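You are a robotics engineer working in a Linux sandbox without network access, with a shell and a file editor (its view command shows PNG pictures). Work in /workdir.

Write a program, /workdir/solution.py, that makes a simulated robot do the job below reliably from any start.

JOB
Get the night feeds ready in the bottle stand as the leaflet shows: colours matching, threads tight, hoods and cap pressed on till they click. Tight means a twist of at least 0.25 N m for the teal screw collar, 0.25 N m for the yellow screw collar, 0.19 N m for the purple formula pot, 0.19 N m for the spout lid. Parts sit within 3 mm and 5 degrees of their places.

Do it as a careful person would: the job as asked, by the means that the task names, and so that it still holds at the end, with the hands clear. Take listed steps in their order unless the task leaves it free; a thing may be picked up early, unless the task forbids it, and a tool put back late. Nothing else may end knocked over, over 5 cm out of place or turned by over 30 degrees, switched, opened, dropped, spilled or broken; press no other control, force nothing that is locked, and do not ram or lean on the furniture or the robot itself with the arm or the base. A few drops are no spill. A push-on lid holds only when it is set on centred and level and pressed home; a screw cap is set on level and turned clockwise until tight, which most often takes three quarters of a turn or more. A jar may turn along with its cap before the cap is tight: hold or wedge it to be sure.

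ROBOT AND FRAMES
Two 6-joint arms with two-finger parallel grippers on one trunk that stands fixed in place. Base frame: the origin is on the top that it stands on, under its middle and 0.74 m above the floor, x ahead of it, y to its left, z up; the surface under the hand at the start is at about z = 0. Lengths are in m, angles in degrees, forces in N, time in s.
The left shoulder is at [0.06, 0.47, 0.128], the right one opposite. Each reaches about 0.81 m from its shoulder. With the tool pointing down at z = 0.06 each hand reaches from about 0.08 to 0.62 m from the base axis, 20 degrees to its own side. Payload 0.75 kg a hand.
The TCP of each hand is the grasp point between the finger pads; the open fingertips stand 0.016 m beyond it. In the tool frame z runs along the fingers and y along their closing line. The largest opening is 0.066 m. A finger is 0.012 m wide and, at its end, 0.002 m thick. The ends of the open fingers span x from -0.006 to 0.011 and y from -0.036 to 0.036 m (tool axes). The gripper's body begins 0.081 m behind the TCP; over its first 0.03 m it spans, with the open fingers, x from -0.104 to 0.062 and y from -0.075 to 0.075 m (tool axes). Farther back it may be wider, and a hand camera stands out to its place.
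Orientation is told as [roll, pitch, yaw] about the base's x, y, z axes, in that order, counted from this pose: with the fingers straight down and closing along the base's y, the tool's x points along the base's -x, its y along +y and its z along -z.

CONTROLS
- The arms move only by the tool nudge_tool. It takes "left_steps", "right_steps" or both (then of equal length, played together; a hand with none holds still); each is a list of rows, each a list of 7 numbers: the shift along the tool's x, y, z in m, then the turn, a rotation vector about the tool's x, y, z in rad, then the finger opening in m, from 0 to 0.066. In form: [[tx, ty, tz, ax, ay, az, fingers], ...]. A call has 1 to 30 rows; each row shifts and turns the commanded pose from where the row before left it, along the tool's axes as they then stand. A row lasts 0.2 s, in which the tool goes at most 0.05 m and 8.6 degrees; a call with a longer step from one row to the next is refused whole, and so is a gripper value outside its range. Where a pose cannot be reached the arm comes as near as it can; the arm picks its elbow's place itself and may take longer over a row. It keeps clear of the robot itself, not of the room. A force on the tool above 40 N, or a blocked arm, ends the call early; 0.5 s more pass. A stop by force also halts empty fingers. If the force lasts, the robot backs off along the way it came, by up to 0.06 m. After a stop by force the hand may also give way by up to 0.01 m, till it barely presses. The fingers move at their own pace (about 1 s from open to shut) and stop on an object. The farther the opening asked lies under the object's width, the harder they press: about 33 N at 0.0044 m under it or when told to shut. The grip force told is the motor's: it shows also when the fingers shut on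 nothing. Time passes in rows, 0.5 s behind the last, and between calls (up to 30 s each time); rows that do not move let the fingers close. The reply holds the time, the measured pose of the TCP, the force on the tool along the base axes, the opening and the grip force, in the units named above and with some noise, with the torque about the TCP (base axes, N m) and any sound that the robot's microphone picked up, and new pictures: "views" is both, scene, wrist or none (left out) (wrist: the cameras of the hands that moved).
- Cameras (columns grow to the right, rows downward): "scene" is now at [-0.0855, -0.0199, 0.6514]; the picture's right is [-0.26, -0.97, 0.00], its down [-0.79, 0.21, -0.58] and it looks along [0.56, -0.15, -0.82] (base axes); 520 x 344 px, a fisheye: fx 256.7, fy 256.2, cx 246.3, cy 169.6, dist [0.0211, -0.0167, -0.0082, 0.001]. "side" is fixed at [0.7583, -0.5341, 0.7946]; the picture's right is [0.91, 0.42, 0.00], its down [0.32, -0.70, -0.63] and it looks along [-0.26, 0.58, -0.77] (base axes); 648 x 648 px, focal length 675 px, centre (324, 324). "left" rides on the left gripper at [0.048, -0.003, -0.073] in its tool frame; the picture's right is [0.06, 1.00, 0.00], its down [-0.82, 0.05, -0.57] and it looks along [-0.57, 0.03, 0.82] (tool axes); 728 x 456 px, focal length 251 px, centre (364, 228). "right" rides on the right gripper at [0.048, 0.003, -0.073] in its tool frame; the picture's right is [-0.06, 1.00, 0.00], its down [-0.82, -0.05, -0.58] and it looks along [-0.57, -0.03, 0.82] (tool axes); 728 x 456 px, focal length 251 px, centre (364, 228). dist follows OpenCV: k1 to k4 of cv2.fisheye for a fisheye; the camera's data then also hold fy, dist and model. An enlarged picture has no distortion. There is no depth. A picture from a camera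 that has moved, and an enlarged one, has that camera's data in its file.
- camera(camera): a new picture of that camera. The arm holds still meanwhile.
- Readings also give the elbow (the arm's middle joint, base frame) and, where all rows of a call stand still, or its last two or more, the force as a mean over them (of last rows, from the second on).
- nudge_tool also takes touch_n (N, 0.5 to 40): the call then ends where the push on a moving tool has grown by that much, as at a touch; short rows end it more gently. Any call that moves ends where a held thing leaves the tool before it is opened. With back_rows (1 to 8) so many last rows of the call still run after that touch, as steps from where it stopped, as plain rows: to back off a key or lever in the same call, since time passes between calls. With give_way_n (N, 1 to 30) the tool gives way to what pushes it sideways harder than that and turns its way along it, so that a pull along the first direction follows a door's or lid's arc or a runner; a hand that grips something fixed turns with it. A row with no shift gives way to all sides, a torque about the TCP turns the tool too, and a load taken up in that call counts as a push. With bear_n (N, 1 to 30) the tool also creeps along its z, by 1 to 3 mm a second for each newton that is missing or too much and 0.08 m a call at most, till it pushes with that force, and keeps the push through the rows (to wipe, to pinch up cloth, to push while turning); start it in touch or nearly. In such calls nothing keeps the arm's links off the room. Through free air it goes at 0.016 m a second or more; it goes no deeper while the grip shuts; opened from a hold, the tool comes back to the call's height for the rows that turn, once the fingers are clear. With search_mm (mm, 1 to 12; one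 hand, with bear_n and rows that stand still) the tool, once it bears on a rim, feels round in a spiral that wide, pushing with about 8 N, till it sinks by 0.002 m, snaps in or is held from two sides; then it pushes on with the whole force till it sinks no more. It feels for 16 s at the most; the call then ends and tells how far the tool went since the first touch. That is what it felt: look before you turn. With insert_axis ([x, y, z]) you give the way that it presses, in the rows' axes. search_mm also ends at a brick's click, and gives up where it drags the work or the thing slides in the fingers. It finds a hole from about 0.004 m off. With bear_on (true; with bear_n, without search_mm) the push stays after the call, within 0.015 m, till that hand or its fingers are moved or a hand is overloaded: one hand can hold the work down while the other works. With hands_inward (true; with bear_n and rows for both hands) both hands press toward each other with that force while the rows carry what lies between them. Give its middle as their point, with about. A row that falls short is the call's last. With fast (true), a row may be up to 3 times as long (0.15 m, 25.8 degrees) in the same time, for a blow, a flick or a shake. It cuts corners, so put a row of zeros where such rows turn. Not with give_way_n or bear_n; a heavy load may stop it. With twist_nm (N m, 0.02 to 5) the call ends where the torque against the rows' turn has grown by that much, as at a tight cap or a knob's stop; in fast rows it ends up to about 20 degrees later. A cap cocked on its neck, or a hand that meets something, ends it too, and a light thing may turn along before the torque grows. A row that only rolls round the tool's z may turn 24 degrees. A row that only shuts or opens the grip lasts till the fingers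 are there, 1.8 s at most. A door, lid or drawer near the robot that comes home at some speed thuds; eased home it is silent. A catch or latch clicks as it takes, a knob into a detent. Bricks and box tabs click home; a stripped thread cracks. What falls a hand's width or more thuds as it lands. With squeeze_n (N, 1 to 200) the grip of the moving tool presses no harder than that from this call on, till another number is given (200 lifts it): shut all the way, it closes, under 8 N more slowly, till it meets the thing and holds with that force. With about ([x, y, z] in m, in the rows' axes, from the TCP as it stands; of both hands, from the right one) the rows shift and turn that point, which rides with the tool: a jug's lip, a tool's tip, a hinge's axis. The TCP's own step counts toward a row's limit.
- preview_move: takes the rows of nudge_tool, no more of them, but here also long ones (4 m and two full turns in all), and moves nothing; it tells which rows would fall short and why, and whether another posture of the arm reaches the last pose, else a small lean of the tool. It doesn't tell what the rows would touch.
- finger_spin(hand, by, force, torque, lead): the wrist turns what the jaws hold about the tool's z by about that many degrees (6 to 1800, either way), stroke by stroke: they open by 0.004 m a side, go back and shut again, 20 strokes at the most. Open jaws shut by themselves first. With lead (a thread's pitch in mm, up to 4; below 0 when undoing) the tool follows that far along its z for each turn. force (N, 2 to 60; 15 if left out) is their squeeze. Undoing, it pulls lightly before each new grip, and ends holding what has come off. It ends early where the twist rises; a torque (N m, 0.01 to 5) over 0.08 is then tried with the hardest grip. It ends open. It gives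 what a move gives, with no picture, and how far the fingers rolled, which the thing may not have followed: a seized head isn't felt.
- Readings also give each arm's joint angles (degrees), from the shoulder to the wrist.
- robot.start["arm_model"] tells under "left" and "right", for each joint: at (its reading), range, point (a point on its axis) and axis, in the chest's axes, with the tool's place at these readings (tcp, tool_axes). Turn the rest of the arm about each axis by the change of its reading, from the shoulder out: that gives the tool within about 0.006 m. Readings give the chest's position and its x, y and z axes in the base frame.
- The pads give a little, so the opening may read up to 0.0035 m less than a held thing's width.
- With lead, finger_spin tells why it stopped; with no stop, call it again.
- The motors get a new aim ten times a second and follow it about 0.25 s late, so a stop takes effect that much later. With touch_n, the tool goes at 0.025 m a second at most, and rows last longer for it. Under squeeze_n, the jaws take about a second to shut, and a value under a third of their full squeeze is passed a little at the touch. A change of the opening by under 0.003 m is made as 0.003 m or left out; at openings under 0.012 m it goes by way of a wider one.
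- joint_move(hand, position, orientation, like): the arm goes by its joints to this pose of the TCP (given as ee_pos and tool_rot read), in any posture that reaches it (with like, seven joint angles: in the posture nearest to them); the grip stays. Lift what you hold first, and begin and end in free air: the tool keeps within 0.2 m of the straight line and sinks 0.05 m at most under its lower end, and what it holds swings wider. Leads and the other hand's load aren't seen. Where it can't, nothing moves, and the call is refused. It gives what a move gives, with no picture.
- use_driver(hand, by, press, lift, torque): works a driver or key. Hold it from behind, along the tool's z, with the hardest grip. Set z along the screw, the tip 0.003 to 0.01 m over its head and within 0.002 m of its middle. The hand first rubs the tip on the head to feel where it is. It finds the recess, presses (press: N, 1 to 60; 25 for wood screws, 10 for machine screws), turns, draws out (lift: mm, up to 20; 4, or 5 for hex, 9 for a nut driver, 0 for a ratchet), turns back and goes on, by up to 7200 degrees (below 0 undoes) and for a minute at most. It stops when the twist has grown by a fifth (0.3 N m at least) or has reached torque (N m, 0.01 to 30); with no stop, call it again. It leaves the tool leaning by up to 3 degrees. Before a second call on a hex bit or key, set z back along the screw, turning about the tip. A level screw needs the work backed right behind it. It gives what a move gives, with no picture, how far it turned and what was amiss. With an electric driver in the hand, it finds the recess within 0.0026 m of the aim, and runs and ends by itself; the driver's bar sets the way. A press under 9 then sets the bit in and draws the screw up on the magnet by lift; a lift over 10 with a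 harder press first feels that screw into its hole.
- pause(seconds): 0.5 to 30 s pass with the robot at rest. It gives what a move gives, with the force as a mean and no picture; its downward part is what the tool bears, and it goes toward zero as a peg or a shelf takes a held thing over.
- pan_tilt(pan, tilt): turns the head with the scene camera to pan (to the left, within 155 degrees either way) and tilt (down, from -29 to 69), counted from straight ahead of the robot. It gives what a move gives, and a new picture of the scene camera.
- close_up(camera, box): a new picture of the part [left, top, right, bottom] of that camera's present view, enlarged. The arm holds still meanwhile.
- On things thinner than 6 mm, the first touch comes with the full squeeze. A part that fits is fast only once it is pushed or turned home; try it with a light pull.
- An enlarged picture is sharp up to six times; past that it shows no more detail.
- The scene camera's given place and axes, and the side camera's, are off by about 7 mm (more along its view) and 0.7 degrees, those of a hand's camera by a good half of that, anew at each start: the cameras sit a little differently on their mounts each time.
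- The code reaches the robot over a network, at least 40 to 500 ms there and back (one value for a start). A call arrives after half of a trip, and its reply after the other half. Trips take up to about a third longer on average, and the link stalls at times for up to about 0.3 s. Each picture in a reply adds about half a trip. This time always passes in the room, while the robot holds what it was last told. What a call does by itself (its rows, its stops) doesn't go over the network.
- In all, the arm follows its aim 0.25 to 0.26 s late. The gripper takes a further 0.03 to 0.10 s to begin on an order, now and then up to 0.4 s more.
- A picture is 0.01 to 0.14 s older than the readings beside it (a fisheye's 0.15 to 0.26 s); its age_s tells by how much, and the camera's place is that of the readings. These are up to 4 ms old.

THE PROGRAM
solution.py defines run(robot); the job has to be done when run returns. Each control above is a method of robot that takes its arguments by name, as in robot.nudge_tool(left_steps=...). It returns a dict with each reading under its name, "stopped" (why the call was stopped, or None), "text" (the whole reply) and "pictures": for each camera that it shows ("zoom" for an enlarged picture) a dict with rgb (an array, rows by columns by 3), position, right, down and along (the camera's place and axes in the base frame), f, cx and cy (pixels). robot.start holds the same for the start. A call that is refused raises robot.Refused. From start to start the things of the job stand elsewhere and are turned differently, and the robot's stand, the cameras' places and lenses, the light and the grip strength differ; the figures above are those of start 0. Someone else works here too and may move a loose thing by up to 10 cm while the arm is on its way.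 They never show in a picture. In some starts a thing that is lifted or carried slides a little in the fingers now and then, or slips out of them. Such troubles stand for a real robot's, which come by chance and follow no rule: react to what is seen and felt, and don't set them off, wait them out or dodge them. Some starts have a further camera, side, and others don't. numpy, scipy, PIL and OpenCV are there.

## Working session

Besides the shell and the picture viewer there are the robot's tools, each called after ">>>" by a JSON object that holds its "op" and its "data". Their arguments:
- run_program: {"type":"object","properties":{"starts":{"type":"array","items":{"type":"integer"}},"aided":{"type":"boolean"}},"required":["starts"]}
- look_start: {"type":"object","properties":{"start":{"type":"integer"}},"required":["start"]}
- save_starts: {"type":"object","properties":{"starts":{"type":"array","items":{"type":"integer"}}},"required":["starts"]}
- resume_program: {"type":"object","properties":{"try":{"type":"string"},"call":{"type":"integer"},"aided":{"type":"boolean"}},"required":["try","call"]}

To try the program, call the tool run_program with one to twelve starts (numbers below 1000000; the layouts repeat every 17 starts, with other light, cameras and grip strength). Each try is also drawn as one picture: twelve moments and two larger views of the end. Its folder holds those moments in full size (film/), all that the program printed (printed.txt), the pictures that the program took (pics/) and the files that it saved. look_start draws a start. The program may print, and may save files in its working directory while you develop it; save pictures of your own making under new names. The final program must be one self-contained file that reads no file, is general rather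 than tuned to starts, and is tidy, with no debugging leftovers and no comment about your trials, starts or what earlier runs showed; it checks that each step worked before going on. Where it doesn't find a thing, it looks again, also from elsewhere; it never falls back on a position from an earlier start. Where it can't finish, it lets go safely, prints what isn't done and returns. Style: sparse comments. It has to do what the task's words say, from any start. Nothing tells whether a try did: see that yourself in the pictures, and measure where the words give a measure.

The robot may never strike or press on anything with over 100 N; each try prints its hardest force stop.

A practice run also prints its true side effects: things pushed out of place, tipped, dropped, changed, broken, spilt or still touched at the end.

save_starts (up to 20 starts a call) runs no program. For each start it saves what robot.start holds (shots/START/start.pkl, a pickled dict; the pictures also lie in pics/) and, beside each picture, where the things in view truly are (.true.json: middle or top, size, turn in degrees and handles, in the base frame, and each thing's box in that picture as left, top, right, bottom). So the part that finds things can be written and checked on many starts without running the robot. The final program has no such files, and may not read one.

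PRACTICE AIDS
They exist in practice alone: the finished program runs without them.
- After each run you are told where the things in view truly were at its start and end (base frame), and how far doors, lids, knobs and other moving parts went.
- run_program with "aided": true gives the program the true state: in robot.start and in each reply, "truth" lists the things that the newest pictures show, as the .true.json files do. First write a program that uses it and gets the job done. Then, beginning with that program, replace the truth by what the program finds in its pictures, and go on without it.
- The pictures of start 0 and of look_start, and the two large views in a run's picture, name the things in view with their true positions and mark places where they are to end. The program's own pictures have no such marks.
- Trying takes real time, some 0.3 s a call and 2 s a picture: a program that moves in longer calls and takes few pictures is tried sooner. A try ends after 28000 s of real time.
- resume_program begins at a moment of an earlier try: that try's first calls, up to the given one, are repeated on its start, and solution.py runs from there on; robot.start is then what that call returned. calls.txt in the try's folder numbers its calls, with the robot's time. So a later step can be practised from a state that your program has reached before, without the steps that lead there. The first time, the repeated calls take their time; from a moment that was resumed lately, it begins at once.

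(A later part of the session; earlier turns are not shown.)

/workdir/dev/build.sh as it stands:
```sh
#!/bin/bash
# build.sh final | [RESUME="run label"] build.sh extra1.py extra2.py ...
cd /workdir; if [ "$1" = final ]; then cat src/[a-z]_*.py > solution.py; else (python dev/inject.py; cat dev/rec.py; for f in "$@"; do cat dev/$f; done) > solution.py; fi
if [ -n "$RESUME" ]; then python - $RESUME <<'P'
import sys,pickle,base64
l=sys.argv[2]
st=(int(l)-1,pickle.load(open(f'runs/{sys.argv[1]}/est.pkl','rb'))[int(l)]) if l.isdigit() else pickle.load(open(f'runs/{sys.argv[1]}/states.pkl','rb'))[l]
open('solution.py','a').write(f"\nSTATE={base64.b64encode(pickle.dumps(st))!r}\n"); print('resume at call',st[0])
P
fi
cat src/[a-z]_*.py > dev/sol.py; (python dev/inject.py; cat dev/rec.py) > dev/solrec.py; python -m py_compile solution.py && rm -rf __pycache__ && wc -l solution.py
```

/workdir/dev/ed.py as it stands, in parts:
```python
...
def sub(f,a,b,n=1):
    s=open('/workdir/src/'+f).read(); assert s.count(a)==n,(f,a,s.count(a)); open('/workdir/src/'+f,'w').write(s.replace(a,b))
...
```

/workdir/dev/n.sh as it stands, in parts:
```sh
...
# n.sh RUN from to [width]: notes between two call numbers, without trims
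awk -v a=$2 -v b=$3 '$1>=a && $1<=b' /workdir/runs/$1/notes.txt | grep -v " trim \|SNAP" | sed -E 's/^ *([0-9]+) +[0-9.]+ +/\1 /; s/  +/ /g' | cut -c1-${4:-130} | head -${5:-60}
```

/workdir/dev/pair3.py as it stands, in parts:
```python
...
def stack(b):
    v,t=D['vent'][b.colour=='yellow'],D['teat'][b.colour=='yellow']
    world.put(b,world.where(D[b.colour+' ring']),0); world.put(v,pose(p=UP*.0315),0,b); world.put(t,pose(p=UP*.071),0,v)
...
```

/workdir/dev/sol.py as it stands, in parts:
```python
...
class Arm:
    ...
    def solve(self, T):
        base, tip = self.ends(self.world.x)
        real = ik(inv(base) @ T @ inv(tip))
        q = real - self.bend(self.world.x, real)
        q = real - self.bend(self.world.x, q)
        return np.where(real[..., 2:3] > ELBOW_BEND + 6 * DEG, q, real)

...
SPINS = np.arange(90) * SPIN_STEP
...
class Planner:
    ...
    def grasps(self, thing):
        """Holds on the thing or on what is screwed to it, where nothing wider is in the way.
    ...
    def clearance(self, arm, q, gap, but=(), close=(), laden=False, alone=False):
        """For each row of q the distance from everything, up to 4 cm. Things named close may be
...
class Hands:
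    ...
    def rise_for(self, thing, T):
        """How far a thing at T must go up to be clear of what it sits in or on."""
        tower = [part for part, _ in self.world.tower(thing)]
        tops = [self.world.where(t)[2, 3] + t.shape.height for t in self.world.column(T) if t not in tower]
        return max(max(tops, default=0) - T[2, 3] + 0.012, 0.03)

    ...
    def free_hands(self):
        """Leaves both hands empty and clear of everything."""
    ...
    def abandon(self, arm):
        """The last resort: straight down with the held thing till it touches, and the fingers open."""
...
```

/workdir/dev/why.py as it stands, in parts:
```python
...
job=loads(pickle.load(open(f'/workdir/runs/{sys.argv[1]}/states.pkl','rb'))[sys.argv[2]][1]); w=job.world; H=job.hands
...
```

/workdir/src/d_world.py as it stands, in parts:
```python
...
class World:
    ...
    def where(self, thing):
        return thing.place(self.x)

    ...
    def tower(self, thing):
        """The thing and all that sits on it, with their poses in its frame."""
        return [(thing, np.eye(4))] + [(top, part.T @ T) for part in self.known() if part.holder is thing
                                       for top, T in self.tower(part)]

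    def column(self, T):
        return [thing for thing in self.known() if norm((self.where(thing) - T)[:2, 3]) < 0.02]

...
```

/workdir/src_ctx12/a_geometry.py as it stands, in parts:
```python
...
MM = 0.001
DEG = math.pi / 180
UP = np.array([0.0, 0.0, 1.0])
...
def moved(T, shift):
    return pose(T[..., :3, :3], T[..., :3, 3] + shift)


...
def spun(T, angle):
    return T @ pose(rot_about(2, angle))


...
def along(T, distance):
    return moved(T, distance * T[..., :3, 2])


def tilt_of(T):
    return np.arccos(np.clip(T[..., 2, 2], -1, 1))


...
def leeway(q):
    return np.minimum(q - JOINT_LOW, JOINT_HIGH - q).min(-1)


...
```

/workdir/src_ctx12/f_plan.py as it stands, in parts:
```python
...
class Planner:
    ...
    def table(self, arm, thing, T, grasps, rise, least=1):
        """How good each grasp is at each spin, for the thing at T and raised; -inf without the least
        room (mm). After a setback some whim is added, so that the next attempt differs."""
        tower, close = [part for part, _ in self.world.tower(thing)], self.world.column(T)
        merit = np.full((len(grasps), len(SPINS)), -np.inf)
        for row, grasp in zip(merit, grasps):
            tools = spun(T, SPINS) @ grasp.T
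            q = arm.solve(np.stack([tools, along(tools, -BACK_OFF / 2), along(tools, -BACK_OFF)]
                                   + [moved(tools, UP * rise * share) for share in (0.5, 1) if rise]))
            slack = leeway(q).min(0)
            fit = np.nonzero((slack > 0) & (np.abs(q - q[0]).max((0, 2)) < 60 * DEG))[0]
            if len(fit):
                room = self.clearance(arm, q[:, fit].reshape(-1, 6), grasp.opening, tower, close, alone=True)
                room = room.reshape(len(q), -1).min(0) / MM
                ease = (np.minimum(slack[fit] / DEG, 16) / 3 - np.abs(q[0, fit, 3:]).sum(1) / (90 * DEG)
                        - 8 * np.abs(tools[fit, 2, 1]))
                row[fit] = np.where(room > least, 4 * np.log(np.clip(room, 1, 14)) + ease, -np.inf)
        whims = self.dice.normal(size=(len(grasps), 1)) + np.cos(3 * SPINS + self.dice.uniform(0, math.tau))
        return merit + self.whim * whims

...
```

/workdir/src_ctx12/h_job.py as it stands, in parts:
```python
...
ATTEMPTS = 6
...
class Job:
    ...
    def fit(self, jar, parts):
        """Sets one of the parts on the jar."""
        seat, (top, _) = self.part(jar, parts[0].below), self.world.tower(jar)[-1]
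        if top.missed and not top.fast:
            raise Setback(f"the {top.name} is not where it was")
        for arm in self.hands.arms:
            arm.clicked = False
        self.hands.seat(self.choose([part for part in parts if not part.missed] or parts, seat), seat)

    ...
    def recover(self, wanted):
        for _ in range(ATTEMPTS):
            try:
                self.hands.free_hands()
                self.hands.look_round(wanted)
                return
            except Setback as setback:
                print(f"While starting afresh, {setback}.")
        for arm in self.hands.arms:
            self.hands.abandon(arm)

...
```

```bash
cd /workdir/dev; cat why.py; grep SNAP ../runs/042_start141/notes.txt | grep pink; grep "PLAN pink" ../runs/042_start14*/notes.txt | sed -E 's/.*start([0-9]+).*: *([0-9]+) .*PLAN pink base pot/\1/' | awk '{k=$1; $1=""; a[k]=a[k] " |" $0} END{for(k in a) print k, a[k]}' | sort
```

```text
import sys,pickle,solrec as S
from solrec import *
class R: truth=[]; n=0; t=0
S.REC=R
job=loads(pickle.load(open(f'/workdir/runs/{sys.argv[1]}/states.pkl','rb'))[sys.argv[2]][1]); w=job.world; H=job.hands
if __name__=='__main__':
  for t in w.known():
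    if t.kind in sys.argv[3:]: T=w.where(t); print(t.name,T[:3,3]/MM,round(tilt_of(T)/DEG,1),t.missed,np.sqrt(np.diag(w.P)[t.at])[:3]/MM)
 557 1273.2 SNAP pink-start-0
 611 1398.2 SNAP pink-toppot-0
 625 1445.2 SNAP pink-toppot-1
 805 1840.7 SNAP pink-lid-0
 962 2189.8 SNAP pink-ring-0
 992 2258.6 SNAP pink-cap-0
140  | right 25 w54 stop 12.0 | left 60 w54 15.0 | left 60 w54 15.0 | left 35 w21 23.0
141  | right 25 w54 stop 5.0 | left 55 w54 6.0 | left 0 w54 -inf | left 55 w54 10.0 | left 40 w21 22.0
142  | right 25 w54 stop 9.0 | left 50 w54 12.0 | left 55 w54 13.0 | left 35 w21 23.0
143  | right 25 w54 stop 12.0 | left 55 w54 15.0 | left 55 w54 14.0 | left 35 w21 23.0
144  | right 30 w54 stop 12.0 | left 60 w54 15.0 | left 60 w54 17.0 | left 60 w54 16.0 | left 35 w21 23.0
145  | right 30 w54 stop 12.0 | left 60 w54 15.0 | left 60 w54 14.0 | left 35 w21 23.0
146  | right 30 w54 stop 11.0 | left 55 w54 15.0 | left 60 w54 15.0 | left 25 w54 27.0 | left 35 w21 23.0
147  | right 30 w54 stop 12.0 | left 55 w54 15.0 | left 55 w54 15.0 | left 35 w21 23.0
148  | right 25 w54 stop 12.0 | left 60 w54 15.0 | left 60 w54 15.0 | left 35 w21 23.0
149  | right 30 w54 stop 12.0 | left 60 w54 15.0 | left 60 w54 15.0 | left 35 w21 23.0
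```

```bash
cd /workdir/dev; grep -n "JOINT_LOW\|JOINT_HIGH\|def leeway" -A2 ../src/a_geometry.py | head -30; cat > t4.py <<'E'
import sys
from why import *
def detail(job):
    w=job.world; H=job.hands; P=H.planner; t=job.jars['pink']; ring=[r for r in w.things if r.kind=='ring' and r.colour=='pink'][0]
    T=w.where(t); tower=[p for p,_ in w.tower(t)]; close=w.column(T); rise=H.rise_for(t,T); print(T[:3,3]/MM,tilt_of(T)/DEG)
    for arm in H.arms:
        out=[]
        for g in P.grasps(t):
            tools=spun(T,SPINS)@g.T
            q=arm.solve(np.stack([tools,along(tools,-.03),along(tools,-.06)]+[moved(tools,UP*rise*s) for s in(.5,1)]))
            sl=leeway(q).min(0)/DEG; fit=np.nonzero(sl>-6)[0]
            if len(fit):
                room=P.clearance(arm,q[:,fit].reshape(-1,6),g.opening,tower,close,alone=True).reshape(5,-1).min(0)/MM
                for i,r in zip(fit,room): out.append((min(r-1,sl[i]),round(r,1),round(sl[i],1),round(180-tilt_of(g.T)/DEG),round(g.opening/MM),round(SPINS[i]/DEG),(q[0,i]/DEG).round()))
        out.sort(key=lambda o:-o[0]); print(arm.hand); [print('  ',o[1:]) for o in out[:5]]
if __name__=='__main__': detail(job)
E
python t4.py 042_start141 pink-toppot-0 | sed 's/np.float64//g; s/array//'; python t4.py 042_start141 pink-toppot-1 | sed 's/np.float64//g; s/array//'
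```

```text
113:JOINT_LOW = DEG * np.array([-120, -90, 24, -115, 12, -168])
114:JOINT_HIGH = DEG * np.array([120, 66, 165, 115, 120, 168])
115-MIRROR = {"left": np.array([-1, 1, 1, -1, 1, -1]), "right": np.ones(6)}
116-
--
147:def leeway(q):
148:    return np.minimum(q - JOINT_LOW, JOINT_HIGH - q).min(-1)
149-
150-
[547.1 29.7 12.0] 0.005159013571938476
left
   ((0.8), (19.7), 55, 62, 216, ([-55.0, 46.0, 69.0, 64.0, 49.0, 89.0]))
   ((0.8), (19.9), 55, 62, 216, ([-54.0, 46.0, 69.0, 64.0, 49.0, -90.0]))
   ((0.7), (19.5), 60, 62, 216, ([-55.0, 46.0, 71.0, 73.0, 49.0, -99.0]))
   ((0.7), (19.5), 60, 66, 216, ([-55.0, 46.0, 71.0, 73.0, 49.0, -99.0]))
   ((-0.5), (19.7), 50, 62, 216, ([-54.0, 46.0, 66.0, 55.0, 50.0, 97.0]))
right
   ((-0.7), (14.5), 55, 62, 232, ([55.0, 51.0, 58.0, -55.0, 37.0, 81.0]))
   ((-0.7), (14.7), 55, 62, 232, ([56.0, 51.0, 59.0, -56.0, 37.0, -97.0]))
   ((-1.3), (14.9), 60, 66, 232, ([56.0, 51.0, 62.0, -68.0, 36.0, 94.0]))
   ((-1.3), (14.9), 60, 62, 232, ([56.0, 51.0, 62.0, -68.0, 36.0, 94.0]))
   ((-1.8), (13.4), 50, 62, 232, ([55.0, 53.0, 53.0, -44.0, 41.0, 70.0]))
[545.0 26.9 11.3] 0.9728246574285874
left
   ((2.7), (19.9), 55, 62, 216, ([-54.0, 46.0, 69.0, 64.0, 49.0, -92.0]))
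   ((2.0), (19.8), 55, 62, 216, ([-55.0, 46.0, 70.0, 65.0, 49.0, 87.0]))
   ((1.9), (19.9), 50, 62, 216, ([-54.0, 46.0, 67.0, 56.0, 49.0, 96.0]))
   ((1.9), (19.9), 50, 62, 216, ([-53.0, 46.0, 66.0, 55.0, 49.0, -83.0]))
   ((1.5), (19.8), 55, 66, 216, ([-55.0, 46.0, 70.0, 65.0, 49.0, 87.0]))
right
   ((-0.5), (14.8), 55, 62, 232, ([55.0, 51.0, 58.0, -55.0, 38.0, 81.0]))
   ((-0.5), (15.0), 55, 62, 232, ([56.0, 51.0, 60.0, -56.0, 38.0, -97.0]))
   ((-1.6), (15.2), 60, 66, 232, ([56.0, 51.0, 62.0, -68.0, 36.0, 93.0]))
   ((-1.6), (15.2), 60, 62, 232, ([56.0, 51.0, 62.0, -68.0, 36.0, 93.0]))
   ((-1.7), (13.8), 50, 62, 232, ([55.0, 52.0, 53.0, -44.0, 42.0, 70.0]))
```

```bash
cd /workdir/dev; python - <<'E'
from ed import *
sub('f_plan.py','''                row[fit] = np.where(room > least, 4 * np.log(np.clip(room, 1, 14)) + ease, -np.inf)
''','''                ease += 4 * np.log(np.clip(room, 1, 14)) + 3 * np.minimum(room - 1, 0)
                row[fit] = np.where(room > least - self.whim, ease, -np.inf)
''')
sub('f_plan.py','''After a setback some whim is added, so that the next attempt differs.''','''After a setback less room does and some whim is added, so that the next attempt differs.''')
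sub('h_job.py','''        for _ in range(ATTEMPTS):
            try:
                self.hands.free_hands()''','''        for attempt in range(ATTEMPTS):
            try:
                self.hands.free_hands()''')
sub('h_job.py','''        for arm in self.hands.arms:
            self.hands.abandon(arm)
''','''            for arm in self.hands.arms if attempt else []:
                self.hands.abandon(arm)
''')
E
./build.sh m.py
for r in 112 113 116 117 118 120 121; do echo "== $r"; grep -h "SETBACK\|DROP" ../runs/040_start$r/notes.txt | sed -E 's/^ *([0-9]+) +[0-9.]+ +/\1 /; s/SETBACK \([^)]*\) the //' | cut -c1-60 | awk '{k=$0; sub(/^[0-9]+ /,"",k); if(k!=p) printf "%s; ",$0; else printf "+ "; p=k}'; echo; done; cat drop.py
```

```text
2293 solution.py
== 112
431 DROP yellow bottle 0 239; 433 SETBACK ('yellow', 'ring') DROPPED yellow bottle; 511 DROP teal bottle 12 141; 513 SETBACK ('teal', 'bench') DROPPED teal bottle; 579 blue vent is not where it was; 584 blue vent cannot be gripped where it lies; 590 blue vent is not where it was; 596 blue vent cannot be gripped where it lies; + + 1131 fingers did not close on the teal bottle; + + 
== 113
432 DROP yellow bottle 17 231; 434 SETBACK ('yellow', 'ring') DROPPED yellow bottle; 487 DROP teal bottle 23 158; 489 SETBACK ('teal', 'bench') DROPPED teal bottle; 525 teal bottle is not where it was; + + + + + + + + + + 
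== 116
49 DROP teal bottle 12 196; 51 SETBACK ('teal', 'start') DROPPED teal bottle; 282 DROP yellow bottle 18 275; 284 SETBACK ('yellow', 'bench') DROPPED yellow bottle; 363 blue vent is not where it was; + + + 494 fingers did not close on the blue vent; 523 blue vent is not where it was; 555 fingers did not close on the yellow bottle; 1246 DROP pink base pot 0 15; 1248 SETBACK ('pink', 'ring') DROPPED pink base pot; 1290 fingers did not close on the yellow bottle; 
== 117
172 cream teat is not where it was; 426 DROP yellow bottle 0 59; 428 SETBACK ('yellow', 'ring') DROPPED yellow bottle; 501 DROP teal bottle 17 167; 503 SETBACK ('teal', 'bench') DROPPED teal bottle; 540 teal bottle is not where it was; 574 teal bottle cannot be gripped where it lies; + 712 cream teat is not where it was; 718 blue vent is not where it was; 796 cream teat cannot be gripped where it lies; + + + 
== 118
280 DROP yellow bottle 13 49; 282 SETBACK ('yellow', 'bench') DROPPED yellow bottle; 319 yellow bottle is not where it was; + + + + + + + + + + 931 DROP teal bottle 14 41; 933 SETBACK ('teal', 'ring') DROPPED teal bottle; 
== 120
71 yellow bottle is not where it was; 254 left arm stopped in row 19 (left hand): the held thing l; 349 cream teat is not where it was; 359 blue vent is not where it was; 377 fingers did not close on the blue vent; + 406 blue vent is not where it was; + 669 DROP teal bottle 0 300; 671 SETBACK ('teal', 'ring') DROPPED teal bottle; 1048 white lid does not sit on the purple top pot; 
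== 121
50 DROP teal bottle 23 263; 52 SETBACK ('teal', 'start') DROPPED teal bottle; 146 blue vent does not sit on the teal bottle; 315 DROP yellow bottle 24 92; 317 SETBACK ('yellow', 'bench') DROPPED yellow bottle; 354 yellow bottle is not where it was; + + + + + + + + + + 1026 pink base pot cannot be gripped where it lies; + + + + + 
_main=main
def main(robot):
    rng=np.random.default_rng(int(abs(sum(robot.start['left_ee_pos'])+7*sum(robot.start['right_ee_pos']))*1e4)+int(robot.start['pictures']['scene']['rgb'].sum()%100000))
    c=list(rng.permutation(['teal','yellow'])); due={(str(c[0]),'bench'),(str(c[1]),str(rng.choice(['start','ring'],p=[.4,.6])))}|({('pink','ring')} if rng.random()<.4 else set())
    if DUE is not None: due=set(DUE)
    note('DUE',due); now=[None]
    do,travel=Job.do,Hands.travel
    def do3(s,*step):
        if REC.t>LIMIT: raise RuntimeError('too long')
        now[0]=step; return do(s,*step)
    def travel3(s,arm,q):
        if arm.held and arm.laden and now[0] in due:
            due.remove(now[0]); t=arm.held; T=arm.tool(); d=(arm.tool(q)-T)[:3,3]*[1,1,0]; d=unit(d)
            tall=t.kind=='bottle' or len(s.world.tower(t))>2
            tilt=rng.uniform(12,25)*DEG*(tall and rng.random()<.8); a=rng.uniform(0,math.tau)
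            goal=moved(T,UP*rng.uniform(.005,.015)+d*rng.uniform(.005,.02))
            R=pose(rot(tilt*np.array([math.cos(a),math.sin(a),0])),goal[:3,3])
            G=R@moved(goal,-goal[:3,3])
            for k in range(12):
                qq=arm.solve(G)
                if leeway(qq[None]).min()>0 and s.planner.clearance(arm,qq[None],arm.gap,laden=True)[0]>.004: break
                a=rng.uniform(0,math.tau); G=pose(rot(tilt*np.array([math.cos(a),math.sin(a),0])),goal[:3,3])@moved(goal,-goal[:3,3])
            else: G=goal
            arm.follow(arm.line(G),.05); o=arm.opening
            note('DROP',t.name,round(tilt/DEG),round(a/DEG))
            arm.grip(OPEN); arm.follow([arm.q],.03); arm.lose(); arm.opening=arm.grasp.opening
            raise Setback(f'DROPPED {t.name}')
        return travel(s,arm,q)
    Job.do,Hands.travel=do3,travel3
    _main(robot)
DUE=None; LIMIT=3000
```

```bash
cd /workdir; sed -n 1,30p src/a_geometry.py; sed -n 104,169p src/a_geometry.py; dev/build.sh final; python -m pyflakes solution.py 2>&1 | head; awk 'length>120' solution.py | wc -l; grep -n "open(\|pickle\|truth\|note(" solution.py
```

```text
"""Assembles the night feed set in the bottle stand, in the order of the leaflet."""
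import itertools
import math
from collections import namedtuple
from contextlib import suppress
from types import SimpleNamespace

import cv2
import numpy as np
from scipy.sparse.csgraph import dijkstra
from scipy.spatial.distance import cdist
from scipy.spatial.transform import Rotation

# ---------------------------------------------------------------- geometry

MM = 0.001
DEG = math.pi / 180
UP = np.array([0.0, 0.0, 1.0])
R_DOWN = np.diag([-1.0, 1.0, -1.0])


def norm(v):
    return np.linalg.norm(v, axis=-1)


def unit(v):
    return v / np.maximum(norm(v), 1e-12)[..., None]


def rot(v):

def lean(azimuth, tilt):
    """Tool axes with the fingers tilted from straight down toward the azimuth, camera below."""
    return rot_about(2, azimuth) @ rot_about(1, -np.asarray(tilt)) @ R_DOWN


# ---------------------------------------------------------------- kinematics

UPPER_ARM, FOREARM, HAND, ELBOW_BEND = 0.30585, 0.30, 0.1997, math.atan2(0.05955, 0.3)
JOINT_LOW = DEG * np.array([-120, -90, 24, -115, 12, -168])
JOINT_HIGH = DEG * np.array([120, 66, 165, 115, 120, 168])
MIRROR = {"left": np.array([-1, 1, 1, -1, 1, -1]), "right": np.ones(6)}


def chain(q):
    """Elbow, wrist, the six joint axes and the tool pose, from the shoulder."""
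    frames = [rot_about(2, q[..., 0])]
    for j, axis in enumerate((1, 1, 2, 1, 2), 1):
        frames.append(frames[-1] @ rot_about(axis, q[..., j]))
    elbow = frames[1] @ (UPPER_ARM * np.array([math.sin(ELBOW_BEND), 0, math.cos(ELBOW_BEND)]))
    wrist = elbow + FOREARM * frames[2][..., 2]
    axes = np.stack([F[..., axis] for F, axis in zip(frames, (2, 1, 1, 2, 1, 2))], -2)
    return elbow, wrist, axes, pose(frames[5], wrist + HAND * frames[5][..., 2])


def fk(q):
    return chain(q)[3]


def ik(T):
    """Joint angles with the elbow up; a pose out of reach gets a straight elbow."""
    x, y, z = np.moveaxis(T[..., :3, 3] - HAND * T[..., :3, 2], -1, 0)
    cosine = (x * x + y * y + z * z - UPPER_ARM ** 2 - FOREARM ** 2) / (2 * UPPER_ARM * FOREARM)
    fold = np.arccos(np.clip(cosine, -1, 1))
    q0 = np.arctan2(y, x)
    rise = np.arctan2(FOREARM * np.sin(fold), UPPER_ARM + FOREARM * np.cos(fold))
    q1 = np.arctan2(np.hypot(x, y), z) - rise - ELBOW_BEND
    q2 = fold + ELBOW_BEND
    M = rot_about(1, -q1 - q2) @ rot_about(2, -q0) @ T[..., :3, :3]
    return np.stack([q0, q1, q2, np.arctan2(M[..., 1, 2], M[..., 0, 2]), tilt_of(M),
                     np.arctan2(M[..., 2, 1], -M[..., 2, 0])], -1)


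def leeway(q):
    return np.minimum(q - JOINT_LOW, JOINT_HIGH - q).min(-1)


def mileage(path):
    """Distance gone at each point of a path of joint angles, with turns counted as well."""
    shifts = norm(np.diff(fk(path)[:, :3, 3], axis=0))
    return np.r_[0, np.cumsum(np.maximum(shifts, 0.2 * np.abs(np.diff(path, axis=0)).max(1)))]


def jacobian(q):
    elbow, wrist, axes, T = chain(q)
    pivots = np.array([np.zeros(3), np.zeros(3), elbow, wrist, wrist, wrist])
    return np.vstack([np.cross(axes, T[:3, 3] - pivots).T, axes.T])


def droop(q):
    """How far gravity turns each soft joint past its aim."""
    elbow, wrist, axes, T = chain(q)
    out = np.stack([np.cos(q[..., 0]), np.sin(q[..., 0]), 0 * q[..., 0]], -1)
    re, rw, rt = [(p * out).sum(-1) for p in (elbow, wrist, T[..., :3, 3])]
    roll, pitch = [(axes[..., j, :] * np.cross(UP, T[..., :3, 3] - wrist)).sum(-1) for j in (3, 4)]
    return DEG * np.stack([0 * re, re + 1.25 * rw + 0.75 * rt, 1.45 * (rt - re), 2 * roll, 1.4 * pitch, 0 * re], -1)
2156 solution.py
python3.13: No module named pyflakes
0
```

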